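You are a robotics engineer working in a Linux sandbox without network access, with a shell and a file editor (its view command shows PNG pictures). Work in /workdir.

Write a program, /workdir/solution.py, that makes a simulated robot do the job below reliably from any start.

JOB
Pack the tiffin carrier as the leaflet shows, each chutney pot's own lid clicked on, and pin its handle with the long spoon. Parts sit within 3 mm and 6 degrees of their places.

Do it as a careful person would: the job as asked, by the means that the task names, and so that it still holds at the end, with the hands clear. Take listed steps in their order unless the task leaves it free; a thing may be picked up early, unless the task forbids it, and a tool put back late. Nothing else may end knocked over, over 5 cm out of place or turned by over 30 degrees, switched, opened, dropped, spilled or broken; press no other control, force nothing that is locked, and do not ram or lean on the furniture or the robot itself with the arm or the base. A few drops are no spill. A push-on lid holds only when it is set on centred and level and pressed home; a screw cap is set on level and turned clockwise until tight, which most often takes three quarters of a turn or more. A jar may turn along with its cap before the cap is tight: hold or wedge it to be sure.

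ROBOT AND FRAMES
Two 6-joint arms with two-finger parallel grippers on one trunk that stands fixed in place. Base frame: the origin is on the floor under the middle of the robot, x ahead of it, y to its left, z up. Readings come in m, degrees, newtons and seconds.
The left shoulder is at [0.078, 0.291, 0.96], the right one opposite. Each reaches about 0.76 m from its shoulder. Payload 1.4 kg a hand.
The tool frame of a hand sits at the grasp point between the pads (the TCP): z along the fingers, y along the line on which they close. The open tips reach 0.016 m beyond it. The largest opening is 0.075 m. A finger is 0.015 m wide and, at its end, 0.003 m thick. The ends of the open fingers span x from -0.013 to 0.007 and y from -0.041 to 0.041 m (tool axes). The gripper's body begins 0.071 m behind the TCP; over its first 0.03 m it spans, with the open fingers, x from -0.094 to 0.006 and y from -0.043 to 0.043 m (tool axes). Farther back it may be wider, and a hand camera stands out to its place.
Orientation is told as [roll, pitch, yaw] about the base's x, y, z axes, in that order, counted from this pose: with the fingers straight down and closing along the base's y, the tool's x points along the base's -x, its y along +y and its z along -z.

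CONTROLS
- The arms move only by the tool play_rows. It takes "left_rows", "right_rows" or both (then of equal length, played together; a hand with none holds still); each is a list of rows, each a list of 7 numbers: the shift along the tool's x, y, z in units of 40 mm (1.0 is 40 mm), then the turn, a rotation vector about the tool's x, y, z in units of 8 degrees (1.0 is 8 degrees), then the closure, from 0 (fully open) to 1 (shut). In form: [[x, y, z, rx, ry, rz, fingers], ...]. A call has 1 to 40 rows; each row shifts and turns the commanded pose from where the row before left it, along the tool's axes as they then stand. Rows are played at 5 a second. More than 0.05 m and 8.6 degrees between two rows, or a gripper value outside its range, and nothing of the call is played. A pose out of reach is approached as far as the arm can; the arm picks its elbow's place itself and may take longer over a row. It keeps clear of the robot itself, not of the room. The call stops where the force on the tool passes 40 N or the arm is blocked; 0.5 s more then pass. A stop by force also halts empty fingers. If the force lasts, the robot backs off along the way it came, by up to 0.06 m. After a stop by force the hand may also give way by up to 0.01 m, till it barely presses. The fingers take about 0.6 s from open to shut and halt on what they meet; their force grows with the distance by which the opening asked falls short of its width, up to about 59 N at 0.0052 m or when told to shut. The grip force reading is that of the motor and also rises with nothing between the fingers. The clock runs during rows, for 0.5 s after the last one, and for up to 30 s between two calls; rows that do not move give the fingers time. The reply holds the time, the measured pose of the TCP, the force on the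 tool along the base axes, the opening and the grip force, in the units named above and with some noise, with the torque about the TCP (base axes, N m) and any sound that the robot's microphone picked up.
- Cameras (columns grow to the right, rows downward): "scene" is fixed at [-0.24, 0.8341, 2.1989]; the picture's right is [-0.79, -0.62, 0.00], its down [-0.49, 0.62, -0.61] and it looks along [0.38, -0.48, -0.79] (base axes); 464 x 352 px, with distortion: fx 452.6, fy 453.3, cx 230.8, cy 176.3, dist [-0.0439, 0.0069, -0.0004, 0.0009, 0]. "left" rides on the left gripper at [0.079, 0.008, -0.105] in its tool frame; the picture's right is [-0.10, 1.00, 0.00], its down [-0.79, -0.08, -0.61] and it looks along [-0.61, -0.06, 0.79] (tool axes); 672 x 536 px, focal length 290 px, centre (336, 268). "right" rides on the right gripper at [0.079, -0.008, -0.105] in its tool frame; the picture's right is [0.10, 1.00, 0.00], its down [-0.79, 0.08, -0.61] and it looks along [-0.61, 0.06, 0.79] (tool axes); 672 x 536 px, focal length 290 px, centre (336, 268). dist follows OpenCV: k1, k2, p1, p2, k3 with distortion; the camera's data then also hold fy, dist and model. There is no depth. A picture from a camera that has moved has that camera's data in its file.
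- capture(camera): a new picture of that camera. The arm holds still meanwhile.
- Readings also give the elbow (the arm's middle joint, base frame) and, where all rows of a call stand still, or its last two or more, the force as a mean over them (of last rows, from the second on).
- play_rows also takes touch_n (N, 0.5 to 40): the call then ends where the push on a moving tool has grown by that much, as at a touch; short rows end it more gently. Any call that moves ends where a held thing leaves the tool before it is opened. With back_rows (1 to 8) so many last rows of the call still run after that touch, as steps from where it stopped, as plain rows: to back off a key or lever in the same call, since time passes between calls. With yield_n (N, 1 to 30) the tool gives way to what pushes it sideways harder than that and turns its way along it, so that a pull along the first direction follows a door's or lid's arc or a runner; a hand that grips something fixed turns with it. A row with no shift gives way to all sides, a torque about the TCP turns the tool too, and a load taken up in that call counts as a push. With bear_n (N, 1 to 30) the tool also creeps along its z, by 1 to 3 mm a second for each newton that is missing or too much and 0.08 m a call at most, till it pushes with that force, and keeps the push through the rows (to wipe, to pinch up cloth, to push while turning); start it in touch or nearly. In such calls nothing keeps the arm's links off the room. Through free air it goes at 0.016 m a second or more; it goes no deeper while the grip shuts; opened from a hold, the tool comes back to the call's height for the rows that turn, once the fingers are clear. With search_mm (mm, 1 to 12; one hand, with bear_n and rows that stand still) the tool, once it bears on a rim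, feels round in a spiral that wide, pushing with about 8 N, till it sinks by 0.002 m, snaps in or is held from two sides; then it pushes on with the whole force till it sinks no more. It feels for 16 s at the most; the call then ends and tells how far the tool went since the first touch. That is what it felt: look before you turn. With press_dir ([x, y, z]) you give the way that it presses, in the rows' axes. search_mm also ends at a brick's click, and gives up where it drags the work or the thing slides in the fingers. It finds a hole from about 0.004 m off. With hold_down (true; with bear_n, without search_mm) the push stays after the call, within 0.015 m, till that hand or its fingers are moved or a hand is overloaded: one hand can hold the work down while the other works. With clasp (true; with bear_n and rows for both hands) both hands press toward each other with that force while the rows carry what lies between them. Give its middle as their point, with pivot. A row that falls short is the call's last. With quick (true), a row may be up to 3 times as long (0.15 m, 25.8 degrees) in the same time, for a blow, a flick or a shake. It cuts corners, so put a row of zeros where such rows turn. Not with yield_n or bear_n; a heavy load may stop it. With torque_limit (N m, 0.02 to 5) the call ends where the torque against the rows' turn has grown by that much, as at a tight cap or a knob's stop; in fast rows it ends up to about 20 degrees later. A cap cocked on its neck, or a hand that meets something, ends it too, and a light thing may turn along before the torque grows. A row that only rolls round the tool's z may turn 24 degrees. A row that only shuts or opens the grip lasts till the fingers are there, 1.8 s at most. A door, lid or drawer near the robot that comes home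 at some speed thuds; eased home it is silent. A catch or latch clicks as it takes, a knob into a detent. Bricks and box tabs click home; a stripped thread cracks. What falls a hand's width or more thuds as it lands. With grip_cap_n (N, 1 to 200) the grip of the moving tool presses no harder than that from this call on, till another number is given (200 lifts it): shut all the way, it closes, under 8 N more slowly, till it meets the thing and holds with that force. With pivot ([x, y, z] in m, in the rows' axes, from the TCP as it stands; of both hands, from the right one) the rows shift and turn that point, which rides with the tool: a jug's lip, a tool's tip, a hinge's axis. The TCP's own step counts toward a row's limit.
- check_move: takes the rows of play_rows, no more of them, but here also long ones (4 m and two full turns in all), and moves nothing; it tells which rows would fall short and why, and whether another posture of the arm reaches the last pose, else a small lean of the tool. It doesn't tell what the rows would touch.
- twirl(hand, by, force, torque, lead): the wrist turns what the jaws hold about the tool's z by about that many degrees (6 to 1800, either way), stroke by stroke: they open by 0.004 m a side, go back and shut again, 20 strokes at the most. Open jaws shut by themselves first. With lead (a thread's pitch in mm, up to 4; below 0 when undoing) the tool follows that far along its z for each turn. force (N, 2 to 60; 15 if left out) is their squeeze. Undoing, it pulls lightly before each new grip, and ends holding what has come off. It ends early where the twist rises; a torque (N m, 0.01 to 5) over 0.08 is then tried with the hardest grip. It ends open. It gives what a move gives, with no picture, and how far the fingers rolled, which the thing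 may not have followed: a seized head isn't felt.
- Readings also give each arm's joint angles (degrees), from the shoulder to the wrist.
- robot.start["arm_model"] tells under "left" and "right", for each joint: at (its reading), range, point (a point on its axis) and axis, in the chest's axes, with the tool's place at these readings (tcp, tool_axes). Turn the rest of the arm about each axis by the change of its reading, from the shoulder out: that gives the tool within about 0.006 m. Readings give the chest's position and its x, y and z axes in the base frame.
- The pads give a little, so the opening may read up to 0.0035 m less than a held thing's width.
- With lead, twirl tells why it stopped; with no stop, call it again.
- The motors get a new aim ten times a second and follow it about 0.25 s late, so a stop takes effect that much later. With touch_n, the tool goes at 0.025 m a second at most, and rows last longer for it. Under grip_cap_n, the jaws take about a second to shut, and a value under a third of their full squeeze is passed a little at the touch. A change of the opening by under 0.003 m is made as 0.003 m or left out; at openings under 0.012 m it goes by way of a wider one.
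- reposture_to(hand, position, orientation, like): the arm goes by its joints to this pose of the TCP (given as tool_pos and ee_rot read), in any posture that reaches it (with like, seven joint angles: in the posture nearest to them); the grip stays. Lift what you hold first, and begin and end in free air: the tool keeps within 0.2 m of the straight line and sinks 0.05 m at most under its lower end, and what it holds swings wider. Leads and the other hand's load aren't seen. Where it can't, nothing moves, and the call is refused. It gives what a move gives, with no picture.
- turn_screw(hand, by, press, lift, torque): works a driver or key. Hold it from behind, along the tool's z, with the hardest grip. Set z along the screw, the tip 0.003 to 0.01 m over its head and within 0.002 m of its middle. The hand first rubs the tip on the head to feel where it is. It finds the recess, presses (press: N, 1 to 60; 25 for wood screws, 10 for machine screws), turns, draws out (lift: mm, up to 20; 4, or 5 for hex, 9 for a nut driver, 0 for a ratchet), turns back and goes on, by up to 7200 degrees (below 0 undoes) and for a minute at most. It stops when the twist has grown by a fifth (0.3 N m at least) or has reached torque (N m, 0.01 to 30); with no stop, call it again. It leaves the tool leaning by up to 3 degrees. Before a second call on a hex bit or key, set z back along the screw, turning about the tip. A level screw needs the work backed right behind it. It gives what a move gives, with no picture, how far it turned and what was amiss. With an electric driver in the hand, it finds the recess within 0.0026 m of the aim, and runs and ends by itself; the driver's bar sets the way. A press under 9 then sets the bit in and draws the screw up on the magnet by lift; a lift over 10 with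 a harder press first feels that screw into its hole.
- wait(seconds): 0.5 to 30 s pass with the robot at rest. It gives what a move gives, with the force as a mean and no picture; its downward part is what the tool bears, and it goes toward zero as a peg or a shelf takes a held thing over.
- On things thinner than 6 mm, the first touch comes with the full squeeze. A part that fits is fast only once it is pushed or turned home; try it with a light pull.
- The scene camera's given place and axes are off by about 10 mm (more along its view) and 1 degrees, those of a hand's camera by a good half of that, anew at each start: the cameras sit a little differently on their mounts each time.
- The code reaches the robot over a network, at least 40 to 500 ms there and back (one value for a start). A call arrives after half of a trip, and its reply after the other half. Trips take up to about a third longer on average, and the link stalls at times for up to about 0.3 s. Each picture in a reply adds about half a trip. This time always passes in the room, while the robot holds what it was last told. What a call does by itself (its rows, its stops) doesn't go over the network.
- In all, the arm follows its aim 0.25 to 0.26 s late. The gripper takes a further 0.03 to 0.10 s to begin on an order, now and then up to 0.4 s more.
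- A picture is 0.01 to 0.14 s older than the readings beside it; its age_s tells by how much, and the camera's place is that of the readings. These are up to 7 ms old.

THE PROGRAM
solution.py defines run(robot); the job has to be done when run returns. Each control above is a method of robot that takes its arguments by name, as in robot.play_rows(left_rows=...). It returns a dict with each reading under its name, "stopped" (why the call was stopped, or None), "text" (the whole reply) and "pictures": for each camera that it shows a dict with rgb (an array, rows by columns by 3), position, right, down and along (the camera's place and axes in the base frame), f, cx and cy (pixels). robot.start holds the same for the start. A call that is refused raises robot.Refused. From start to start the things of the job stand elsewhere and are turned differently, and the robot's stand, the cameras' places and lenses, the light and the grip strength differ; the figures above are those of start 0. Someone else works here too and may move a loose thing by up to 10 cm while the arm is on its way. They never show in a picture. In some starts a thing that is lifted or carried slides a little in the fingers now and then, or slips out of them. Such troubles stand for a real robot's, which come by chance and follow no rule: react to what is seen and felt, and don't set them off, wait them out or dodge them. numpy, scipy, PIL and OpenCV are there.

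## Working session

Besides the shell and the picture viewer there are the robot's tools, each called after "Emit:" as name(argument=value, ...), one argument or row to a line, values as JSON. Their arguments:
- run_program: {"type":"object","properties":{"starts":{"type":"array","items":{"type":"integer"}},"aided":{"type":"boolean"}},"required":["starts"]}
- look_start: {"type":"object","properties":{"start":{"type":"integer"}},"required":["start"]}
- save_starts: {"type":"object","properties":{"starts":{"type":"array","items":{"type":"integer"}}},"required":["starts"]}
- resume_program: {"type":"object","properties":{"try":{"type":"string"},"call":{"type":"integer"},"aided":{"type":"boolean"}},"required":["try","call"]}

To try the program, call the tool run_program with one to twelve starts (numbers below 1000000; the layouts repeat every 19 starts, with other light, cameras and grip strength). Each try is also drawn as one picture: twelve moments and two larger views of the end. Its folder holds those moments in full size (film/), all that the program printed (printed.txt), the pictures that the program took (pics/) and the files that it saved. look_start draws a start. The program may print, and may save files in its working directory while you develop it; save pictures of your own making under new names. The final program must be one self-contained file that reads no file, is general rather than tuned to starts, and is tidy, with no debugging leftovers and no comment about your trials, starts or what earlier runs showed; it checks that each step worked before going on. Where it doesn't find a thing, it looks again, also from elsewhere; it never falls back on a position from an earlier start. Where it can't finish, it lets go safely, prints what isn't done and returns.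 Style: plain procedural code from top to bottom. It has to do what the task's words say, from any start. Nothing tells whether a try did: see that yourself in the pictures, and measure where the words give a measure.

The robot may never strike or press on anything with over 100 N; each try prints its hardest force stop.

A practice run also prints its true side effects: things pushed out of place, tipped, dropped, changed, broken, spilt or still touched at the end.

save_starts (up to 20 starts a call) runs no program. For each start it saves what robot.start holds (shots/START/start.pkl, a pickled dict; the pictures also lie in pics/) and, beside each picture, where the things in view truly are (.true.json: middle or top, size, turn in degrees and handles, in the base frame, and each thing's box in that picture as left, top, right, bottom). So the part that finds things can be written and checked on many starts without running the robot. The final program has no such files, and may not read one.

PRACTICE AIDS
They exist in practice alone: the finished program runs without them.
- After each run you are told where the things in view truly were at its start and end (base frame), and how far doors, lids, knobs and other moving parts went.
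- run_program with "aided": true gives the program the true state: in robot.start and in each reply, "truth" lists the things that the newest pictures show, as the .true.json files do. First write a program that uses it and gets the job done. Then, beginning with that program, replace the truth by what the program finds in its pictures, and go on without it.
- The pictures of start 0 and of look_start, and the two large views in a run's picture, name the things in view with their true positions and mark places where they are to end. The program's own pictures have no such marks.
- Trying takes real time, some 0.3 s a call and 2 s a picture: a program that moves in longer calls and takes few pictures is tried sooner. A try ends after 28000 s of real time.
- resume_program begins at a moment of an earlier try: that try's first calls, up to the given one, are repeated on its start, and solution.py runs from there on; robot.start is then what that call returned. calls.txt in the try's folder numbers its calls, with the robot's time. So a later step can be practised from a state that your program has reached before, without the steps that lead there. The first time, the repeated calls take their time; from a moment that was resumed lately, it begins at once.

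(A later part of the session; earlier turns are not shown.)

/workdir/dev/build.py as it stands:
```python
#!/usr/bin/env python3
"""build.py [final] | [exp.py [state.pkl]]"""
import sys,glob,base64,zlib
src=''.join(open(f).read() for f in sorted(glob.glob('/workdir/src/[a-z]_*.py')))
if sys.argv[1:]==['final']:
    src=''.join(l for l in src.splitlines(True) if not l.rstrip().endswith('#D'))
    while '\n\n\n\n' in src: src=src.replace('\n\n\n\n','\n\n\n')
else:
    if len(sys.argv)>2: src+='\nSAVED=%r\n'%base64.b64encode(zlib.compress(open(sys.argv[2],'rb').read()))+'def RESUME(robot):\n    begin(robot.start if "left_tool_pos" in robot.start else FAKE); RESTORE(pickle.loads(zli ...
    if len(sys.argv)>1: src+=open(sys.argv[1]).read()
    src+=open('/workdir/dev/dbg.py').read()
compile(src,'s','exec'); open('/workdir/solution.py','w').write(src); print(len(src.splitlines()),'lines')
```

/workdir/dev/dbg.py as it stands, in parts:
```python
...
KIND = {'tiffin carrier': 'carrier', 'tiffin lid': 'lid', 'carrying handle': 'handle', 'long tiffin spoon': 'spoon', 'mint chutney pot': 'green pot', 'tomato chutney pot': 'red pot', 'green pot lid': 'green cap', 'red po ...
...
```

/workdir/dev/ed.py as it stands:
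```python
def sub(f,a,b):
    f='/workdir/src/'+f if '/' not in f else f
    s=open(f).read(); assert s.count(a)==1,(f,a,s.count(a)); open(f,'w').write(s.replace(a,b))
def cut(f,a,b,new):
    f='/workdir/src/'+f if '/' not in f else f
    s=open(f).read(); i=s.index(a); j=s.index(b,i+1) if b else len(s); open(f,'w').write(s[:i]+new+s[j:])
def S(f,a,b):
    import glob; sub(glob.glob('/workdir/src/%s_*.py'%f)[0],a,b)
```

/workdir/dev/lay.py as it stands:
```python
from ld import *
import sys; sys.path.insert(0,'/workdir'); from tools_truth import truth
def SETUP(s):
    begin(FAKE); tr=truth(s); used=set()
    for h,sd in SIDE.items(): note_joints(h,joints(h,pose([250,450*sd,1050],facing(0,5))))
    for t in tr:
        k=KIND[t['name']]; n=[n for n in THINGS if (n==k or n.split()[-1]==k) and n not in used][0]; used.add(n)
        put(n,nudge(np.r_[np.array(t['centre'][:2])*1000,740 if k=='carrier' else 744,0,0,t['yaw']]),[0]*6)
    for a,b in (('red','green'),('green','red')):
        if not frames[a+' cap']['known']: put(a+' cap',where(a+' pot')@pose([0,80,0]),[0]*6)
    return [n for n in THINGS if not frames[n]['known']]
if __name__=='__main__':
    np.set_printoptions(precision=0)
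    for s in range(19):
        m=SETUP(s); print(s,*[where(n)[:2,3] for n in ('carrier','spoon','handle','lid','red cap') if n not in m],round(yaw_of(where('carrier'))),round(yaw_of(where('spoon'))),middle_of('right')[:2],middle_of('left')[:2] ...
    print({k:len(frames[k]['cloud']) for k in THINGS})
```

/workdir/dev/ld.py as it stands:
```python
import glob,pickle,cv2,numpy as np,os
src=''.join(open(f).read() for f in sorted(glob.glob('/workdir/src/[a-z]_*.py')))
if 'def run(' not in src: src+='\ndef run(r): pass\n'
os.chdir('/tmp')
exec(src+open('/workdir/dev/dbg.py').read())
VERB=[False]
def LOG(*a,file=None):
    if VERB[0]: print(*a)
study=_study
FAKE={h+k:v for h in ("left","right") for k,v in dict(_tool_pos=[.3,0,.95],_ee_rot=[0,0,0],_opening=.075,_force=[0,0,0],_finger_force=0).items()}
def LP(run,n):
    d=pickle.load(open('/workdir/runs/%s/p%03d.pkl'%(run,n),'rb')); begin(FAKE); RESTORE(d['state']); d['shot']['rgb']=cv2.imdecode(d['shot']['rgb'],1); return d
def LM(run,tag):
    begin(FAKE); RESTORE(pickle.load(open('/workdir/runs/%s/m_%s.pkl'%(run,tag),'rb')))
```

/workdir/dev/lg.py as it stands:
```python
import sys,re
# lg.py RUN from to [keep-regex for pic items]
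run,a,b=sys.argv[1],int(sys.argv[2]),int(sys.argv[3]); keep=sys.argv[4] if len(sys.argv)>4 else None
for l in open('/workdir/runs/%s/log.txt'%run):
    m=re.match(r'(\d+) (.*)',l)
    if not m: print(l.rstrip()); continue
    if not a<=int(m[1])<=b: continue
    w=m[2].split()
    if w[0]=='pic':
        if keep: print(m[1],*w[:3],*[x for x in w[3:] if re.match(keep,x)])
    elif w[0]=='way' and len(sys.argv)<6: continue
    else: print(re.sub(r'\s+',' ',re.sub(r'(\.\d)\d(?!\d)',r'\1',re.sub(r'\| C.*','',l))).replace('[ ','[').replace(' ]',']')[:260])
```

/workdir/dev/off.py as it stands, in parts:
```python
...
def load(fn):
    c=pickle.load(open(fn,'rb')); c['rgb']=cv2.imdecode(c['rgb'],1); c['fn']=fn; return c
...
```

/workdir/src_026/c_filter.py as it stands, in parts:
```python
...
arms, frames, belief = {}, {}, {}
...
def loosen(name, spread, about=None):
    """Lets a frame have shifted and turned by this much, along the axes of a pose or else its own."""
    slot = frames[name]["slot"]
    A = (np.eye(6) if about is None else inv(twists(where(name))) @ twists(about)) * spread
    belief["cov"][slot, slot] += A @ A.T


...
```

```bash
cd /workdir/dev; cat > t42.py <<'E'
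import sys,glob,re,numpy as np
# share of the target in the pictures of a take
def SHORT(n): return ''.join(w[:2] for w in n.split()) if ' ' in n else n[:3]
R={}
for d in sorted(sum((glob.glob('/workdir/runs/%s_*'%r) for r in sys.argv[1:]),[])):
    name=None; seen=set()
    for l in open(d+'/log.txt'):
        if m:=re.match(r'\d+ grip plan (.*) (left|right) ',l): name=m[1]; k=0; again=name in seen
        if name and ' in hand ' in l: seen.add(name)
        if re.match(r'\d+ (grip \w+ 0.0|MISHAP)',l): k=99
        if name and k<99 and (m:=re.match(r'\d+ pic (\d+)',l)):
            s=re.search(' '+SHORT(name)+r':([-\d.]+)',l); R.setdefault((name.split()[-1],again,min(k,1)),[]).append((float(s[1]) if s else 9,d[-11:].replace('_start',':')+':'+m[1])); k+=1
for k,v in sorted(R.items()):
    v.sort(); lo=[x for x in v if x[0]<.5]
    if lo or v[-1][0]==9: print(k,len(v),'unseen',sum(x[0]==9 for x in v),'med',v[len(v)//2][0],len(lo),*['%.2f@%s'%x for x in lo[:6]])
E
python3 t42.py 024 025 026; python3 lg.py 026_start91 108 118 'thid|car' | cut -c1-150;  awk '($1>=111 && $1<=118)' ../runs/026_start91/moves.txt | sed 's/  */ /g; s/way.*sag/sag/; s/ld.*err/err/' | cut -c1-170
```

```text
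('cap', False, 1) 65 unseen 0 med 0.86 2 0.45@026:90:119 0.48@024:72:112
('cap', True, 0) 10 unseen 1 med 0.84 0
('cap', True, 1) 14 unseen 2 med 0.84 0
('idli', False, 0) 144 unseen 0 med 0.87 3 0.00@025:77:89 0.04@024:61:66 0.12@025:82:73
('idli', False, 1) 139 unseen 0 med 0.85 1 0.06@024:62:51
('idli', True, 0) 44 unseen 0 med 0.67 7 0.09@025:74:56 0.28@026:83:72 0.29@026:83:74 0.29@026:83:76 0.34@026:83:81 0.39@026:83:78
('idli', True, 1) 77 unseen 5 med 0.67 7 0.33@026:83:75 0.33@026:83:79 0.35@026:83:77 0.36@026:83:73 0.37@026:83:83 0.39@026:83:80
('pot', False, 0) 67 unseen 0 med 0.89 1 0.12@024:40:83
('pot', True, 0) 20 unseen 5 med 0.88 2 0.45@026:90:111 0.47@025:73:115
('pot', True, 1) 40 unseen 13 med 0.87 1 0.48@025:73:116
('tier', False, 0) 65 unseen 0 med 0.81 1 0.06@026:86:126
('vada', False, 0) 97 unseen 0 med 0.78 2 0.01@024:48:158 0.14@024:67:166
('vada', True, 0) 38 unseen 0 med 0.71 1 0.46@025:73:171
('vada', True, 1) 70 unseen 0 med 0.69 2 0.38@025:81:155 0.48@025:81:156
108 grip right 64.0 200 -> 63.6 0.1 
108 travel right [364.3 -480.6 797.7] legs 2 tried 2 ends [29.6 15.9] 
111 MOVED third idli 0.0 3 
111 pic 58 right thid:0.61:3.5:27
114 pic 59 right thid:0.79:0.9:6
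117 MISHAP something is in the right hand's way 
117 STEP third idli 2 
118 grip plan third idli right style/gap,spare x2 [0. 35. 0. 25.5 23.8 3.9 53.] 
112 drive right 4 miss [ 0.28 0.05 0.07 -0.23 0.26 0.34] sag [ 0. -0.07 -0.16 0.02 0.03 0. ] err [-0.2 -0. 0.3] F [-0.5 0.3 0.1] op 63.6 
113 drive right 6 miss [ 0.01 1.22 0.21 -1.34 -0.05 -0.09] sag [ 0.07 -0.05 -0.15 -0.04 0.09 0.09] err [ 0.4 -0.4 6.8] F [-3.8 1.7 7.1] op 63.6 
115 drive right 3 miss [-0.03 1.27 -0.08 -0.77 -0.34 -0.21] sag [ 0.07 0.54 -0.09 -0.71 0.08 0.06] err [ 0.3 -1. 6.6] F [-4.3 2.7 9.6] op 63.6 
116 drive right 3 miss [ 0.18 1.24 0.01 -0.87 -0.31 -0.21] sag [ 0.07 1. -0.11 -1. -0.01 0.01] err [ 0.4 -1.2 6.7] F [-5.4 4.5 11.1] op 63.6 
117 drive right 3 miss [-0.19 1.15 0.15 -1. -0.41 -0.26] sag [ 0.11 1. -0.11 -1. -0.08 -0.04] err [ 0.3 -1.6 6.4] F [-5.2 3.2 11.2] op 63.6 
118 drive right 7 miss [ 0.14 0.22 -0.17 -0.06 -0.07 0.02] sag [0. 0. 0. 0. 0. 0.] err [-0.7 0.3 0.6] F [ 0.8 0.4 -0.3] op 63.6 
```

```bash
cd /workdir/dev; python3 - <<'E'
from ed import *
S('h','key=lambda spot: max(0.5, releases','key=lambda spot: max(100, releases')
S('f','loosen(name, share * np.array([1.2, 0.3, 1.2, 1, 5, 1.5]), pads)','swing = 5 if sum(frames[name]["size"][:2]) > 30 else 2\n        loosen(name, share * np.array([1.2, 0.3, 1.2, 1, swing, 1.5]), pads)')
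S('c','known=True, lost=False)','known=True, lost=False, failed=[])')
S('c','on=None, failed=[])','on=None)')
S('h','''    frames[name]["failed"].clear()\n''','')
S('f','''        frame = frames[other]
        if share is not None and share > 0.47:
            frame["lost"] = False
        elif share is not None and share < 0.25 and not rides_on''','''        frame = frames[other]
        least = 0.25 + 0.1 * len(frame["failed"])
        if share is not None and share > 0.47:
            frame["lost"] = False
        elif share is not None and share < least and not rides_on''')
E
cat > t43.py <<'E'
from ld import *
import sys,re
# chance slip-outs: where, and how it landed
for d in sorted(sum((glob.glob('/workdir/runs/%s_*'%r) for r in sys.argv[1:]),[])):
    run=d.split('/')[-1]
    for l in open(d+'/log.txt'):
        if m:=re.match(r'\d+ pic (\d+)',l): n=int(m[1])
        if m:=re.match(r'\d+ STEP (.*) \d+',l): name=m[1]
        if m:=re.match(r'(\d+) MISHAP stopped in row (\d+) \((\w+).*left the tool',l):
            r=[x for x in pickle.load(open(d+'/rec.pkl','rb')) if x[0]==int(m[1])][0][2]; p=np.array(r[m[3]+'_tool_pos'])*1000
            T=sum((pickle.load(open(d+'/p%03d.pkl'%k,'rb'))['truth'] for k in range(n+1,n+3)),[])
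            t=min([t for t in T if KIND.get(t['name'],'?').split()[-1]==name.split()[-1]],key=lambda t:norm(np.array(t['centre'][:2])*1000-p[:2]))
            print(run,name,'row',m[2],'tool',(p-[0,0,740]).round(),r.get('heard'),'->',t['centre'],t['tilt'])
E
python3 t43.py 020 021 023 024 025 026
```

```text
020_start25 spoon row 7 tool [ 387. -335.   66.] None -> [0.385, -0.282, 0.754] 0
021_start39 second vada row 27 tool [ 460. -123.  229.] thud -> [0.471, -0.13, 0.762] 27
021_start39 second vada row 7 tool [ 480. -122.   28.] None -> [0.475, -0.111, 0.76] 40
021_start40 first idli row 11 tool [ 426. -207.  171.] thud -> [0.437, -0.216, 0.753] 0
021_start43 first vada row 1 tool [ 462. -252.   60.] None -> [0.463, -0.249, 0.754] 0
021_start43 third vada row 28 tool [446. -88. 298.] thud -> [0.441, -0.094, 0.75] 0
023_start57 first idli row 1 tool [386. -45.  45.] None -> [0.39, -0.051, 0.753] 0
023_start57 first idli row 3 tool [391. -48.  62.] None -> [0.39, -0.051, 0.753] 0
023_start59 fourth idli row 1 tool [426.  18.  35.] None -> [0.421, 0.037, 0.753] 0
023_start59 fourth idli row 7 tool [418.  16.  23.] None -> [0.445, -0.007, 0.753] 0
023_start59 fourth idli row 1 tool [418.  16.  23.] None -> [0.445, -0.007, 0.753] 0
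023_start60 fourth idli row 3 tool [422.  60.  32.] None -> [0.429, 0.071, 0.753] 0
023_start60 fourth idli row 4 tool [422.  60.  46.] None -> [0.429, 0.071, 0.753] 0
023_start63 fourth idli row 1 tool [424.  22.  34.] None -> [0.427, 0.032, 0.753] 0
023_start63 fourth idli row 1 tool [425.  28.  41.] None -> [0.419, 0.057, 0.753] 0
024_start71 first idli row 7 tool [ 406. -291.   60.] None -> [0.404, -0.293, 0.753] 0
026_start88 third idli row 22 tool [506. -62. 146.] None -> [0.494, -0.057, 0.756] 38
026_start88 fourth idli row 7 tool [ 449. -343.   64.] None -> [0.452, -0.344, 0.753] 0
026_start90 lid row 11 tool [435. 118. 142.] None -> [0.427, 0.119, 0.763] 5
026_start90 handle row 7 tool [ 584. -326.  110.] None -> [0.581, -0.32, 0.777] 0
```

```bash
cd /workdir/dev; python3 build.py; timeout 300 python3 dry.py 7 | cut -c1-120
```

```text
1571 lines
7 [] (125, 'right', 'fore', 'j4', 'spoon') (226, 'second idli') {'car': 70, 'idl': 215, 'tie': 230, 'pot': 123, 'cap': 1
```

Emit:
run_program(
  starts=[83,95,96,97,98,99,100,101,102,103,104,105],
  aided=true,
)

```text
start 83: the program ran to its end; ended at 1316 s after 648 calls; force stops 0; side effects: none; picture: runs/027_start83/film.png
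truly, at the start (base frame, m): tiffin carrier middle [0.538, 0.052, 0.826], turned -94.0 degrees; idli middle [0.443, -0.109, 0.753], turned -86.0 degrees; idli middle [0.448, -0.184, 0.753], turned -86.0 degrees; idli middle [0.453, -0.26, 0.753], turned -86.0 degrees; idli middle [0.458, -0.336, 0.753], turned -86.0 degrees; steel tier middle [0.426, 0.418, 0.767], turned -93.0 degrees; steel tier middle [0.592, 0.409, 0.767], turned -93.0 degrees; mint chutney pot middle [0.544, 0.293, 0.757], turned -93.0 degrees; tomato chutney pot middle [0.539, 0.217, 0.757], turned -93.0 degrees; vada middle [0.53, -0.122, 0.754], turned -86.0 degrees; vada middle [0.536, -0.217, 0.754], turned -86.0 degrees; vada middle [0.542, -0.312, 0.754], turned -86.0 degrees; tiffin lid middle [0.418, 0.262, 0.757], turned -93.0 degrees; carrying handle middle [0.628, -0.211, 0.777], turned -86.0 degrees; long tiffin spoon middle [0.384, -0.225, 0.754], turned -86.0 degrees; green pot lid middle [0.623, 0.289, 0.749], turned -93.0 degrees
truly, at the end (base frame, m): tiffin carrier middle [0.407, 0.033, 0.826], turned -81.0 degrees; steel tier middle [0.407, 0.033, 0.804], turned 142.0 degrees; steel tier middle [0.407, 0.033, 0.845], turned -115.0 degrees; tiffin lid middle [0.407, 0.032, 0.876], turned -125.0 degrees; carrying handle middle [0.406, 0.032, 0.905], turned -81.0 degrees; long tiffin spoon middle [0.41, 0.014, 0.897], turned -81.0 degrees; brown tray middle [0.506, 0.335, 0.747], turned -93.0 degrees; purple tray middle [0.518, -0.218, 0.747], turned -86.0 degrees; dishcloth middle [0.556, -0.546, 0.759], its own corners [[0.515, -0.524, 0.741], [0.511, -0.603, 0.747], [0.653, -0.594, 0.742], [0.7, -0.471, 0.741]], 27% lying open
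Mishap: something was moved during the work on the red cap
The carrier is packed and pinned.
real 1607 cpu 167 pics 215

start 95: the program ran to its end; ended at 1653 s after 668 calls; force stops 0; side effects: none; picture: runs/027_start95/film.png
truly, at the start (base frame, m): tiffin carrier middle [0.554, 0.008, 0.826], turned -104.0 degrees; idli middle [0.449, -0.188, 0.753], turned -88.0 degrees; idli middle [0.452, -0.264, 0.753], turned -88.0 degrees; idli middle [0.455, -0.34, 0.753], turned -88.0 degrees; idli middle [0.459, -0.416, 0.753], turned -88.0 degrees; steel tier middle [0.425, 0.367, 0.767], turned -88.0 degrees; steel tier middle [0.591, 0.372, 0.767], turned -88.0 degrees; mint chutney pot middle [0.553, 0.253, 0.757], turned -88.0 degrees; tomato chutney pot middle [0.555, 0.177, 0.757], turned -88.0 degrees; vada middle [0.536, -0.203, 0.754], turned -88.0 degrees; vada middle [0.54, -0.298, 0.754], turned -88.0 degrees; vada middle [0.544, -0.393, 0.754], turned -88.0 degrees; tiffin lid middle [0.43, 0.211, 0.757], turned -88.0 degrees; carrying handle middle [0.632, -0.294, 0.777], turned -88.0 degrees; long tiffin spoon middle [0.387, -0.304, 0.754], turned -88.0 degrees; green pot lid middle [0.633, 0.256, 0.749], turned -88.0 degrees
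truly, at the end (base frame, m): tiffin carrier middle [0.407, 0.001, 0.826], turned -81.0 degrees; steel tier middle [0.407, 0.002, 0.804], turned -152.0 degrees; steel tier middle [0.407, 0.002, 0.845], turned -113.0 degrees; tiffin lid middle [0.407, 0.002, 0.876], turned -116.0 degrees; carrying handle middle [0.408, 0.003, 0.905], turned -81.0 degrees; long tiffin spoon middle [0.411, -0.016, 0.897], turned -81.0 degrees; brown tray middle [0.512, 0.292, 0.747], turned -88.0 degrees; purple tray middle [0.522, -0.299, 0.747], turned -88.0 degrees; dishcloth middle [0.556, -0.596, 0.759], its own corners [[0.515, -0.574, 0.741], [0.511, -0.653, 0.747], [0.653, -0.644, 0.742], [0.7, -0.521, 0.741]], 27% lying open
Mishap: stopped in row 7 (right hand): the held thing left the tool; the commanded pose is now the measured one
The carrier is packed and pinned.
real 1852 cpu 175 pics 219

start 96: the program ran to its end; ended at 1339 s after 637 calls; force stops 0; side effects: none; picture: runs/027_start96/film.png
truly, at the start (base frame, m): tiffin carrier middle [0.532, -0.016, 0.826], turned -95.0 degrees; idli middle [0.452, -0.166, 0.753], turned -90.0 degrees; idli middle [0.452, -0.242, 0.753], turned -90.0 degrees; idli middle [0.452, -0.318, 0.753], turned -90.0 degrees; idli middle [0.452, -0.394, 0.753], turned -90.0 degrees; steel tier middle [0.421, 0.347, 0.767], turned -90.0 degrees; steel tier middle [0.587, 0.346, 0.767], turned -90.0 degrees; mint chutney pot middle [0.545, 0.228, 0.757], turned -90.0 degrees; tomato chutney pot middle [0.544, 0.152, 0.757], turned -90.0 degrees; vada middle [0.538, -0.185, 0.754], turned -90.0 degrees; vada middle [0.538, -0.28, 0.754], turned -90.0 degrees; vada middle [0.538, -0.375, 0.754], turned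 -90.0 degrees; tiffin lid middle [0.42, 0.191, 0.757], turned -90.0 degrees; carrying handle middle [0.63, -0.28, 0.777], turned -90.0 degrees; long tiffin spoon middle [0.385, -0.279, 0.754], turned -90.0 degrees; green pot lid middle [0.625, 0.227, 0.749], turned -90.0 degrees
truly, at the end (base frame, m): tiffin carrier middle [0.402, 0.006, 0.826], turned -80.0 degrees; steel tier middle [0.402, 0.006, 0.845], turned -130.0 degrees; steel tier middle [0.403, 0.005, 0.804], turned -140.0 degrees; tiffin lid middle [0.402, 0.006, 0.876], turned -118.0 degrees; carrying handle middle [0.402, 0.006, 0.905], turned -79.0 degrees; long tiffin spoon middle [0.405, -0.013, 0.897], turned -79.0 degrees; brown tray middle [0.505, 0.268, 0.747], turned -90.0 degrees; purple tray middle [0.52, -0.28, 0.747], turned -90.0 degrees; dishcloth middle [0.556, -0.597, 0.759], its own corners [[0.514, -0.574, 0.741], [0.511, -0.653, 0.747], [0.653, -0.644, 0.742], [0.7, -0.522, 0.741]], 27% lying open
The carrier is packed and pinned.
real 1580 cpu 162 pics 214

start 97: the program ran to its end; ended at 1342 s after 693 calls; force stops 0; side effects: none; picture: runs/027_start97/film.png
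truly, at the start (base frame, m): tiffin carrier middle [0.544, 0.004, 0.826], turned -93.0 degrees; idli middle [0.453, -0.169, 0.753], turned -91.0 degrees; idli middle [0.452, -0.245, 0.753], turned -91.0 degrees; idli middle [0.451, -0.321, 0.753], turned -91.0 degrees; idli middle [0.449, -0.397, 0.753], turned -91.0 degrees; steel tier middle [0.423, 0.376, 0.767], turned -93.0 degrees; steel tier middle [0.589, 0.368, 0.767], turned -93.0 degrees; mint chutney pot middle [0.542, 0.253, 0.757], turned -93.0 degrees; tomato chutney pot middle [0.538, 0.177, 0.757], turned -93.0 degrees; vada middle [0.539, -0.189, 0.754], turned -91.0 degrees; vada middle [0.537, -0.284, 0.754], turned -91.0 degrees; vada middle [0.536, -0.379, 0.754], turned -91.0 degrees; tiffin lid middle [0.416, 0.22, 0.757], turned -93.0 degrees; carrying handle middle [0.629, -0.286, 0.777], turned -91.0 degrees; long tiffin spoon middle [0.384, -0.28, 0.754], turned -91.0 degrees; green pot lid middle [0.622, 0.249, 0.749], turned -93.0 degrees
truly, at the end (base frame, m): tiffin carrier middle [0.41, -0.001, 0.826], turned -81.0 degrees; steel tier middle [0.41, -0.001, 0.845], turned 167.0 degrees; steel tier middle [0.41, 0.0, 0.804], turned -125.0 degrees; tiffin lid middle [0.411, -0.001, 0.876], turned -124.0 degrees; carrying handle middle [0.411, 0.0, 0.905], turned -81.0 degrees; long tiffin spoon middle [0.413, -0.019, 0.897], turned -81.0 degrees; brown tray middle [0.504, 0.294, 0.747], turned -93.0 degrees; purple tray middle [0.519, -0.284, 0.747], turned -91.0 degrees; dishcloth middle [0.556, -0.596, 0.759], its own corners [[0.515, -0.574, 0.741], [0.511, -0.653, 0.747], [0.653, -0.644, 0.742], [0.7, -0.521, 0.741]], 27% lying open
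The carrier is packed and pinned.
real 1641 cpu 162 pics 221

start 98: the program ran to its end; ended at 1299 s after 630 calls; force stops 0; side effects: none; picture: runs/027_start98/film.png
truly, at the start (base frame, m): tiffin carrier middle [0.524, 0.052, 0.826], turned -84.0 degrees; idli middle [0.446, -0.106, 0.753], turned -87.0 degrees; idli middle [0.45, -0.182, 0.753], turned -87.0 degrees; idli middle [0.453, -0.258, 0.753], turned -87.0 degrees; idli middle [0.457, -0.334, 0.753], turned -87.0 degrees; steel tier middle [0.439, 0.419, 0.767], turned -91.0 degrees; steel tier middle [0.605, 0.417, 0.767], turned -91.0 degrees; mint chutney pot middle [0.561, 0.3, 0.757], turned -91.0 degrees; tomato chutney pot middle [0.56, 0.224, 0.757], turned -91.0 degrees; vada middle [0.533, -0.121, 0.754], turned -87.0 degrees; vada middle [0.537, -0.216, 0.754], turned -87.0 degrees; vada middle [0.542, -0.311, 0.754], turned -87.0 degrees; tiffin lid middle [0.437, 0.263, 0.757], turned -91.0 degrees; carrying handle middle [0.629, -0.212, 0.777], turned -87.0 degrees; long tiffin spoon middle [0.385, -0.222, 0.754], turned -87.0 degrees; green pot lid middle [0.641, 0.299, 0.749], turned -91.0 degrees
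truly, at the end (base frame, m): tiffin carrier middle [0.405, 0.035, 0.826], turned -80.0 degrees; steel tier middle [0.405, 0.036, 0.804], turned 140.0 degrees; steel tier middle [0.405, 0.036, 0.845], turned -99.0 degrees; tiffin lid middle [0.405, 0.035, 0.876], turned -127.0 degrees; carrying handle middle [0.405, 0.036, 0.905], turned -80.0 degrees; long tiffin spoon middle [0.409, 0.017, 0.897], turned -80.0 degrees; brown tray middle [0.522, 0.34, 0.747], turned -91.0 degrees; purple tray middle [0.52, -0.217, 0.747], turned -87.0 degrees; dishcloth middle [0.556, -0.547, 0.759], its own corners [[0.514, -0.524, 0.741], [0.511, -0.603, 0.747], [0.653, -0.594, 0.742], [0.7, -0.472, 0.741]], 27% lying open
The carrier is packed and pinned.
real 1580 cpu 155 pics 207

start 99: the program ran to its end; ended at 1419 s after 678 calls; force stops 0; side effects: none; picture: runs/027_start99/film.png
truly, at the start (base frame, m): tiffin carrier middle [0.531, 0.003, 0.826], turned -90.0 degrees; idli middle [0.441, -0.157, 0.753], turned -86.0 degrees; idli middle [0.446, -0.233, 0.753], turned -86.0 degrees; idli middle [0.452, -0.309, 0.753], turned -86.0 degrees; idli middle [0.457, -0.385, 0.753], turned -86.0 degrees; steel tier middle [0.418, 0.341, 0.767], turned -88.0 degrees; steel tier middle [0.584, 0.348, 0.767], turned -88.0 degrees; mint chutney pot middle [0.547, 0.228, 0.757], turned -88.0 degrees; tomato chutney pot middle [0.55, 0.152, 0.757], turned -88.0 degrees; vada middle [0.528, -0.17, 0.754], turned -86.0 degrees; vada middle [0.535, -0.265, 0.754], turned -86.0 degrees; vada middle [0.542, -0.36, 0.754], turned -86.0 degrees; tiffin lid middle [0.424, 0.185, 0.757], turned -88.0 degrees; carrying handle middle [0.627, -0.258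, 0.777], turned -86.0 degrees; long tiffin spoon middle [0.382, -0.275, 0.754], turned -86.0 degrees; green pot lid middle [0.627, 0.231, 0.749], turned -88.0 degrees
truly, at the end (base frame, m): tiffin carrier middle [0.399, 0.01, 0.826], turned -80.0 degrees; steel tier middle [0.4, 0.01, 0.845], turned -128.0 degrees; steel tier middle [0.4, 0.011, 0.804], turned -128.0 degrees; tiffin lid middle [0.399, 0.01, 0.876], turned -111.0 degrees; carrying handle middle [0.399, 0.011, 0.905], turned -80.0 degrees; long tiffin spoon middle [0.402, -0.008, 0.897], turned -80.0 degrees; brown tray middle [0.505, 0.267, 0.747], turned -88.0 degrees; purple tray middle [0.517, -0.266, 0.747], turned -86.0 degrees; dishcloth middle [0.556, -0.597, 0.759], its own corners [[0.514, -0.574, 0.741], [0.511, -0.653, 0.747], [0.653, -0.644, 0.742], [0.7, -0.522, 0.741]], 27% lying open
Mishap: the left arm cannot reach
The carrier is packed and pinned.
real 1692 cpu 173 pics 220

start 100: the program ran to its end; ended at 1169 s after 606 calls; force stops 0; side effects: none; picture: runs/027_start100/film.png
truly, at the start (base frame, m): tiffin carrier middle [0.563, 0.006, 0.826], turned -85.0 degrees; idli middle [0.452, -0.166, 0.753], turned -90.0 degrees; idli middle [0.452, -0.242, 0.753], turned -90.0 degrees; idli middle [0.452, -0.318, 0.753], turned -90.0 degrees; idli middle [0.452, -0.394, 0.753], turned -90.0 degrees; steel tier middle [0.434, 0.37, 0.767], turned -92.0 degrees; steel tier middle [0.6, 0.365, 0.767], turned -92.0 degrees; mint chutney pot middle [0.554, 0.248, 0.757], turned -92.0 degrees; tomato chutney pot middle [0.552, 0.172, 0.757], turned -92.0 degrees; vada middle [0.538, -0.185, 0.754], turned -90.0 degrees; vada middle [0.538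, -0.28, 0.754], turned -90.0 degrees; vada middle [0.538, -0.375, 0.754], turned -90.0 degrees; tiffin lid middle [0.429, 0.214, 0.757], turned -92.0 degrees; carrying handle middle [0.63, -0.28, 0.777], turned -90.0 degrees; long tiffin spoon middle [0.385, -0.279, 0.754], turned -90.0 degrees; green pot lid middle [0.634, 0.246, 0.749], turned -92.0 degrees
truly, at the end (base frame, m): tiffin carrier middle [0.398, -0.007, 0.826], turned -79.0 degrees; steel tier middle [0.397, -0.007, 0.804], turned 144.0 degrees; steel tier middle [0.398, -0.007, 0.845], turned -100.0 degrees; tiffin lid middle [0.398, -0.006, 0.876], turned -119.0 degrees; carrying handle middle [0.398, -0.006, 0.905], turned -79.0 degrees; long tiffin spoon middle [0.401, -0.025, 0.897], turned -79.0 degrees; brown tray middle [0.515, 0.289, 0.747], turned -92.0 degrees; purple tray middle [0.52, -0.28, 0.747], turned -90.0 degrees; dishcloth middle [0.556, -0.597, 0.759], its own corners [[0.514, -0.574, 0.741], [0.511, -0.653, 0.747], [0.653, -0.644, 0.742], [0.7, -0.522, 0.741]], 27% lying open
The carrier is packed and pinned.
real 1454 cpu 161 pics 207

start 101: the program ran to its end; ended at 1331 s after 705 calls; force stops 0; side effects: none; picture: runs/027_start101/film.png
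truly, at the start (base frame, m): tiffin carrier middle [0.554, 0.0, 0.826], turned -110.0 degrees; idli middle [0.45, -0.165, 0.753], turned -89.0 degrees; idli middle [0.451, -0.241, 0.753], turned -89.0 degrees; idli middle [0.453, -0.317, 0.753], turned -89.0 degrees; idli middle [0.454, -0.393, 0.753], turned -89.0 degrees; steel tier middle [0.426, 0.363, 0.767], turned -88.0 degrees; steel tier middle [0.592, 0.37, 0.767], turned -88.0 degrees; mint chutney pot middle [0.555, 0.25, 0.757], turned -88.0 degrees; tomato chutney pot middle [0.558, 0.174, 0.757], turned -88.0 degrees; vada middle [0.536, -0.183, 0.754], turned -89.0 degrees; vada middle [0.538, -0.278, 0.754], turned -89.0 degrees; vada middle [0.54, -0.373, 0.754], turned -89.0 degrees; tiffin lid middle [0.432, 0.207, 0.757], turned -88.0 degrees; carrying handle middle [0.63, -0.276, 0.777], turned -89.0 degrees; long tiffin spoon middle [0.385, -0.279, 0.754], turned -89.0 degrees; green pot lid middle [0.635, 0.254, 0.749], turned -88.0 degrees
truly, at the end (base frame, m): tiffin carrier middle [0.401, 0.002, 0.826], turned -80.0 degrees; steel tier middle [0.401, 0.001, 0.804], turned -152.0 degrees; steel tier middle [0.401, 0.001, 0.845], turned -112.0 degrees; tiffin lid middle [0.401, 0.002, 0.876], turned -119.0 degrees; carrying handle middle [0.4, 0.001, 0.905], turned -80.0 degrees; long tiffin spoon middle [0.404, -0.017, 0.897], turned -80.0 degrees; brown tray middle [0.513, 0.289, 0.747], turned -88.0 degrees; purple tray middle [0.52, -0.278, 0.747], turned -89.0 degrees; dishcloth middle [0.556, -0.597, 0.759], its own corners [[0.514, -0.574, 0.741], [0.511, -0.653, 0.747], [0.653, -0.644, 0.742], [0.7, -0.522, 0.741]], 27% lying open
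The carrier is packed and pinned.
real 1662 cpu 171 pics 221

start 102: the program ran to its end; ended at 1208 s after 660 calls; force stops 0; side effects: none; picture: runs/027_start102/film.png
truly, at the start (base frame, m): tiffin carrier middle [0.538, 0.052, 0.826], turned -94.0 degrees; idli middle [0.443, -0.109, 0.753], turned -86.0 degrees; idli middle [0.448, -0.184, 0.753], turned -86.0 degrees; idli middle [0.453, -0.26, 0.753], turned -86.0 degrees; idli middle [0.458, -0.336, 0.753], turned -86.0 degrees; steel tier middle [0.426, 0.418, 0.767], turned -93.0 degrees; steel tier middle [0.592, 0.409, 0.767], turned -93.0 degrees; mint chutney pot middle [0.544, 0.293, 0.757], turned -93.0 degrees; tomato chutney pot middle [0.539, 0.217, 0.757], turned -93.0 degrees; vada middle [0.53, -0.122, 0.754], turned -86.0 degrees; vada middle [0.536, -0.217, 0.754], turned -86.0 degrees; vada middle [0.542, -0.312, 0.754], turned -86.0 degrees; tiffin lid middle [0.418, 0.262, 0.757], turned -93.0 degrees; carrying handle middle [0.628, -0.211, 0.777], turned -86.0 degrees; long tiffin spoon middle [0.384, -0.225, 0.754], turned -86.0 degrees; green pot lid middle [0.623, 0.289, 0.749], turned -93.0 degrees
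truly, at the end (base frame, m): tiffin carrier middle [0.408, 0.034, 0.826], turned -81.0 degrees; steel tier middle [0.409, 0.033, 0.804], turned 142.0 degrees; steel tier middle [0.409, 0.034, 0.845], turned -113.0 degrees; tiffin lid middle [0.408, 0.034, 0.876], turned -125.0 degrees; carrying handle middle [0.408, 0.035, 0.905], turned -81.0 degrees; long tiffin spoon middle [0.411, 0.015, 0.897], turned -81.0 degrees; brown tray middle [0.506, 0.335, 0.747], turned -93.0 degrees; purple tray middle [0.518, -0.218, 0.747], turned -86.0 degrees; dishcloth middle [0.556, -0.546, 0.759], its own corners [[0.515, -0.524, 0.741], [0.511, -0.603, 0.747], [0.653, -0.594, 0.742], [0.7, -0.471, 0.741]], 27% lying open
The carrier is packed and pinned.
real 1528 cpu 165 pics 213

start 103: the program ran to its end; ended at 1272 s after 593 calls; force stops 0; side effects: none; picture: runs/027_start103/film.png
truly, at the start (base frame, m): tiffin carrier middle [0.516, 0.049, 0.826], turned -91.0 degrees; idli middle [0.444, -0.1, 0.753], turned -87.0 degrees; idli middle [0.447, -0.175, 0.753], turned -87.0 degrees; idli middle [0.451, -0.251, 0.753], turned -87.0 degrees; idli middle [0.454, -0.327, 0.753], turned -87.0 degrees; steel tier middle [0.422, 0.42, 0.767], turned -87.0 degrees; steel tier middle [0.588, 0.429, 0.767], turned -87.0 degrees; mint chutney pot middle [0.552, 0.309, 0.757], turned -87.0 degrees; tomato chutney pot middle [0.556, 0.233, 0.757], turned -87.0 degrees; vada middle [0.531, -0.115, 0.754], turned -87.0 degrees; vada middle [0.535, -0.209, 0.754], turned -87.0 degrees; vada middle [0.54, -0.304, 0.754], turned -87.0 degrees; tiffin lid middle [0.43, 0.264, 0.757], turned -87.0 degrees; carrying handle middle [0.627, -0.205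, 0.777], turned -87.0 degrees; long tiffin spoon middle [0.382, -0.215, 0.754], turned -87.0 degrees; green pot lid middle [0.632, 0.313, 0.749], turned -87.0 degrees
truly, at the end (base frame, m): tiffin carrier middle [0.391, 0.038, 0.826], turned -78.0 degrees; steel tier middle [0.391, 0.039, 0.804], turned 145.0 degrees; steel tier middle [0.391, 0.038, 0.845], turned -111.0 degrees; tiffin lid middle [0.391, 0.038, 0.876], turned -123.0 degrees; carrying handle middle [0.391, 0.038, 0.905], turned -79.0 degrees; long tiffin spoon middle [0.395, 0.02, 0.897], turned -78.0 degrees; brown tray middle [0.51, 0.346, 0.747], turned -87.0 degrees; purple tray middle [0.517, -0.21, 0.747], turned -87.0 degrees; dishcloth middle [0.556, -0.546, 0.759], its own corners [[0.515, -0.524, 0.741], [0.511, -0.603, 0.747], [0.653, -0.594, 0.742], [0.7, -0.471, 0.741]], 27% lying open
The carrier is packed and pinned.
real 1552 cpu 159 pics 201

start 104: the program ran to its end; ended at 1812 s after 838 calls; force stops 0; side effects: none; picture: runs/027_start104/film.png
truly, at the start (base frame, m): tiffin carrier middle [0.507, 0.107, 0.826], turned -114.0 degrees; idli middle [0.4, -0.078, 0.753], turned -88.0 degrees; idli middle [0.402, -0.154, 0.753], turned -88.0 degrees; idli middle [0.404, -0.23, 0.753], turned -88.0 degrees; idli middle [0.407, -0.306, 0.753], turned -88.0 degrees; steel tier middle [0.387, 0.478, 0.767], turned -91.0 degrees; steel tier middle [0.553, 0.475, 0.767], turned -91.0 degrees; mint chutney pot middle [0.509, 0.357, 0.757], turned -91.0 degrees; tomato chutney pot middle [0.507, 0.281, 0.757], turned -91.0 degrees; vada middle [0.486, -0.094, 0.754], turned -88.0 degrees; vada middle [0.489, -0.189, 0.754], turned -88.0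 degrees; vada middle [0.492, -0.284, 0.754], turned -88.0 degrees; tiffin lid middle [0.384, 0.322, 0.757], turned -91.0 degrees; carrying handle middle [0.581, -0.186, 0.777], turned -88.0 degrees; long tiffin spoon middle [0.336, -0.192, 0.754], turned -88.0 degrees; green pot lid middle [0.588, 0.356, 0.749], turned -91.0 degrees
truly, at the end (base frame, m): tiffin carrier middle [0.358, 0.078, 0.826], turned -81.0 degrees; steel tier middle [0.359, 0.078, 0.804], turned 145.0 degrees; steel tier middle [0.358, 0.078, 0.845], turned -140.0 degrees; tiffin lid middle [0.358, 0.078, 0.876], turned -139.0 degrees; carrying handle middle [0.358, 0.079, 0.905], turned -81.0 degrees; long tiffin spoon middle [0.362, 0.059, 0.897], turned -81.0 degrees; brown tray middle [0.469, 0.398, 0.747], turned -91.0 degrees; purple tray middle [0.471, -0.19, 0.747], turned -88.0 degrees; dishcloth middle [0.506, -0.496, 0.759], its own corners [[0.465, -0.474, 0.741], [0.461, -0.553, 0.747], [0.603, -0.544, 0.742], [0.65, -0.421, 0.741]], 27% lying open
Mishap: stopped in row 6 (right hand): the held thing left the tool; the commanded pose is now the measured one
The carrier is packed and pinned.
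real 2140 cpu 205 pics 256

start 105: the program ran to its end; ended at 1347 s after 707 calls; force stops 0; side effects: none; picture: runs/027_start105/film.png
truly, at the start (base frame, m): tiffin carrier middle [0.566, 0.074, 0.826], turned -90.0 degrees; idli middle [0.452, -0.116, 0.753], turned -90.0 degrees; idli middle [0.452, -0.192, 0.753], turned -90.0 degrees; idli middle [0.452, -0.268, 0.753], turned -90.0 degrees; idli middle [0.452, -0.344, 0.753], turned -90.0 degrees; steel tier middle [0.431, 0.417, 0.767], turned -93.0 degrees; steel tier middle [0.597, 0.41, 0.767], turned -93.0 degrees; mint chutney pot middle [0.549, 0.294, 0.757], turned -93.0 degrees; tomato chutney pot middle [0.546, 0.218, 0.757], turned -93.0 degrees; vada middle [0.538, -0.135, 0.754], turned -90.0 degrees; vada middle [0.538, -0.23, 0.754], turned -90.0 degrees; vada middle [0.538, -0.325, 0.754], turned -90.0 degrees; tiffin lid middle [0.424, 0.262, 0.757], turned -93.0 degrees; carrying handle middle [0.63, -0.23, 0.777], turned -90.0 degrees; long tiffin spoon middle [0.385, -0.229, 0.754], turned -90.0 degrees; green pot lid middle [0.629, 0.29, 0.749], turned -93.0 degrees
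truly, at the end (base frame, m): tiffin carrier middle [0.395, 0.022, 0.826], turned -78.0 degrees; steel tier middle [0.395, 0.022, 0.804], turned 142.0 degrees; steel tier middle [0.396, 0.021, 0.845], turned -109.0 degrees; tiffin lid middle [0.396, 0.022, 0.876], turned -129.0 degrees; carrying handle middle [0.395, 0.021, 0.905], turned -78.0 degrees; long tiffin spoon middle [0.398, 0.003, 0.897], turned -78.0 degrees; brown tray middle [0.511, 0.336, 0.747], turned -93.0 degrees; purple tray middle [0.52, -0.23, 0.747], turned -90.0 degrees; dishcloth middle [0.556, -0.546, 0.759], its own corners [[0.515, -0.524, 0.741], [0.511, -0.603, 0.747], [0.653, -0.594, 0.742], [0.7, -0.471, 0.741]], 27% lying open
Mishap: something was moved during the work on the green cap
The carrier is packed and pinned.
real 1655 cpu 168 pics 227
```

```bash
cd /workdir; cp -r src src_027; cd dev; python3 sm.py 027 2>&1 | cut -c1-260 | head -80
```

```text
## 027_start100 606 ===== end clock 1169.3 cpu 161
  err fiid:1.1 seid:0.5 thid:1.1 foid:1.1 fiti:1.0 repo:0.7 grpo:0.7 grca:0.7 seti:0.0 fiva:0.9 seva:0.6 thva:1.1 lid:1.0 han:1.0 spo:0.4
  retries {'second vada': 2, 'spoon': 2} snaps 2 moved {'carrier': 4, 'first tier': 1} lost {}
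## 027_start101 705 ===== end clock 1330.6 cpu 171
  err fiid:0.4 seid:1.5 thid:1.7 foid:1.2 fiti:1.0 repo:0.7 grpo:1.4 grca:1.4 seti:1.0 fiva:0.9 seva:0.4 thva:0.4 lid:0.0 han:1.4 spo:1.0
  retries {'first idli': 2, 'green pot': 2, 'first vada': 2, 'spoon': 2} snaps 2 moved {} lost {}
## 027_start102 660 ===== end clock 1207.7 cpu 165
  err fiid:0.4 seid:1.2 thid:0.4 foid:0.4 fiti:1.4 repo:0.4 grpo:2.0 grca:2.0 seti:1.0 fiva:0.5 seva:0.5 thva:0.7 lid:0.0 han:1.0 spo:0.9
  retries {'first idli': 2, 'spoon': 2} snaps 2 moved {'first tier': 1, 'carrier': 1} lost {}
## 027_start103 593 ===== end clock 1271.9 cpu 159
  err fiid:1.2 seid:0.4 thid:1.3 foid:0.6 fiti:1.0 repo:1.8 grpo:0.4 reca:1.8 grca:0.4 seti:0.0 fiva:0.9 seva:0.8 thva:0.6 lid:0.0 han:0.0 spo:0.3
  retries {'spoon': 2} snaps 2 moved {'second idli': 1, 'second tier': 1} lost {}
## 027_start104 838 ===== end clock 1811.7 cpu 205
  err fiid:1.0 seid:1.0 thid:0.9 foid:0.4 fiti:1.0 repo:0.4 grpo:0.6 reca:0.4 grca:0.6 seti:0.0 fiva:0.5 seva:0.5 thva:0.7 lid:0.0 han:1.0 spo:1.4
  retries {'first idli': 2, 'red pot': 2, 'green pot': 2, 'first vada': 2, 'second vada': 3, 'handle': 3, 'spoon': 3} snaps 2 moved {'carrier': 1, 'first tier': 1} lost {}
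    648 !! stopped in row 6 (right hand): the held thing left the tool; the commanded pose is now the measured one ['stopped in row 6 {handle}
    648 stopped in row 6 (right hand): the held thing left the tool; the commanded pose is now the measured one{handle}
## 027_start105 707 ===== end clock 1346.6 cpu 168
  err fiid:1.5 seid:0.4 thid:1.1 foid:0.4 fiti:0.0 repo:0.4 grpo:0.4 grca:0.4 seti:1.4 fiva:0.5 seva:0.3 thva:0.6 lid:1.0 han:1.0 spo:1.2
  retries {'third idli': 2, 'green pot': 2, 'green cap': 3, 'first vada': 2, 'spoon': 2} snaps 2 moved {'carrier': 1} lost {'green cap': ['330s']}
    330 something was moved during the work on the green cap{green cap}
## 027_start83 648 ===== end clock 1316.2 cpu 167
  err fiid:0.5 seid:0.5 thid:0.4 foid:0.4 fiti:0.0 repo:1.6 grpo:1.7 grca:1.7 seti:0.0 fiva:0.5 seva:0.5 thva:0.7 lid:1.0 han:1.4 spo:0.9
  retries {'green pot': 3, 'red cap': 2, 'spoon': 2} snaps 2 moved {'first tier': 1, 'carrier': 1, 'second tier': 1, 'second vada': 1} lost {'red cap': ['278f']}
    278 something was moved during the work on the red cap{red cap}
## 027_start95 668 ===== end clock 1652.4 cpu 175
  err fiid:0.5 seid:0.4 thid:0.4 foid:1.3 fiti:1.0 repo:1.1 grpo:1.0 grca:1.0 seti:1.0 fiva:0.5 seva:0.5 thva:0.7 lid:1.0 han:2.2 spo:1.4
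  retries {'first idli': 2, 'red pot': 2, 'spoon': 4} snaps 2 moved {'carrier': 2, 'first idli': 1, 'second idli': 1} lost {}
    571 !! stopped in row 7 (right hand): the held thing left the tool; the commanded pose is now the measured one ['stopped in row 7 {spoon}
    571 stopped in row 7 (right hand): the held thing left the tool; the commanded pose is now the measured one{spoon}
## 027_start96 637 ===== end clock 1338.8 cpu 162
  err fiid:1.2 seid:0.5 thid:0.5 foid:1.2 fiti:1.4 repo:0.7 grpo:0.6 grca:0.6 seti:0.0 fiva:0.9 seva:0.6 thva:0.4 lid:0.0 han:0.0 spo:1.0
  retries {'third idli': 2, 'fourth idli': 2, 'spoon': 2} snaps 2 moved {'second tier': 1} lost {}
## 027_start97 693 ===== end clock 1341.9 cpu 162
  err fiid:0.4 seid:1.0 thid:2.6 foid:0.4 fiti:1.0 repo:0.4 grpo:1.0 reca:0.4 grca:1.0 seti:0.0 fiva:1.0 seva:1.1 thva:1.6 lid:1.0 han:1.4 spo:0.1
  retries {'first idli': 2, 'second vada': 3, 'spoon': 2} snaps 2 moved {'handle': 1} lost {}
## 027_start98 630 ===== end clock 1299.1 cpu 155
  err fiid:0.6 seid:0.4 thid:1.0 foid:1.0 fiti:1.0 repo:1.8 grpo:0.6 grca:0.6 seti:1.0 fiva:0.9 seva:1.2 thva:1.5 lid:0.0 han:1.0 spo:0.7
  retries {'third vada': 2, 'spoon': 2} snaps 2 moved {'second idli': 2} lost {}
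## 027_start99 678 ===== end clock 1418.5 cpu 173
  err fiid:0.4 seid:1.2 thid:1.1 foid:1.0 fiti:1.4 repo:0.7 grpo:0.8 reca:0.7 grca:0.8 seti:1.0 fiva:0.1 seva:1.5 thva:0.4 lid:0.0 han:1.0 spo:0.3
  retries {'green cap': 3, 'first vada': 2, 'spoon': 2} snaps 2 moved {'green cap': 3, 'second vada': 1} lost {}
    292 the left arm cannot reach{green cap}
```

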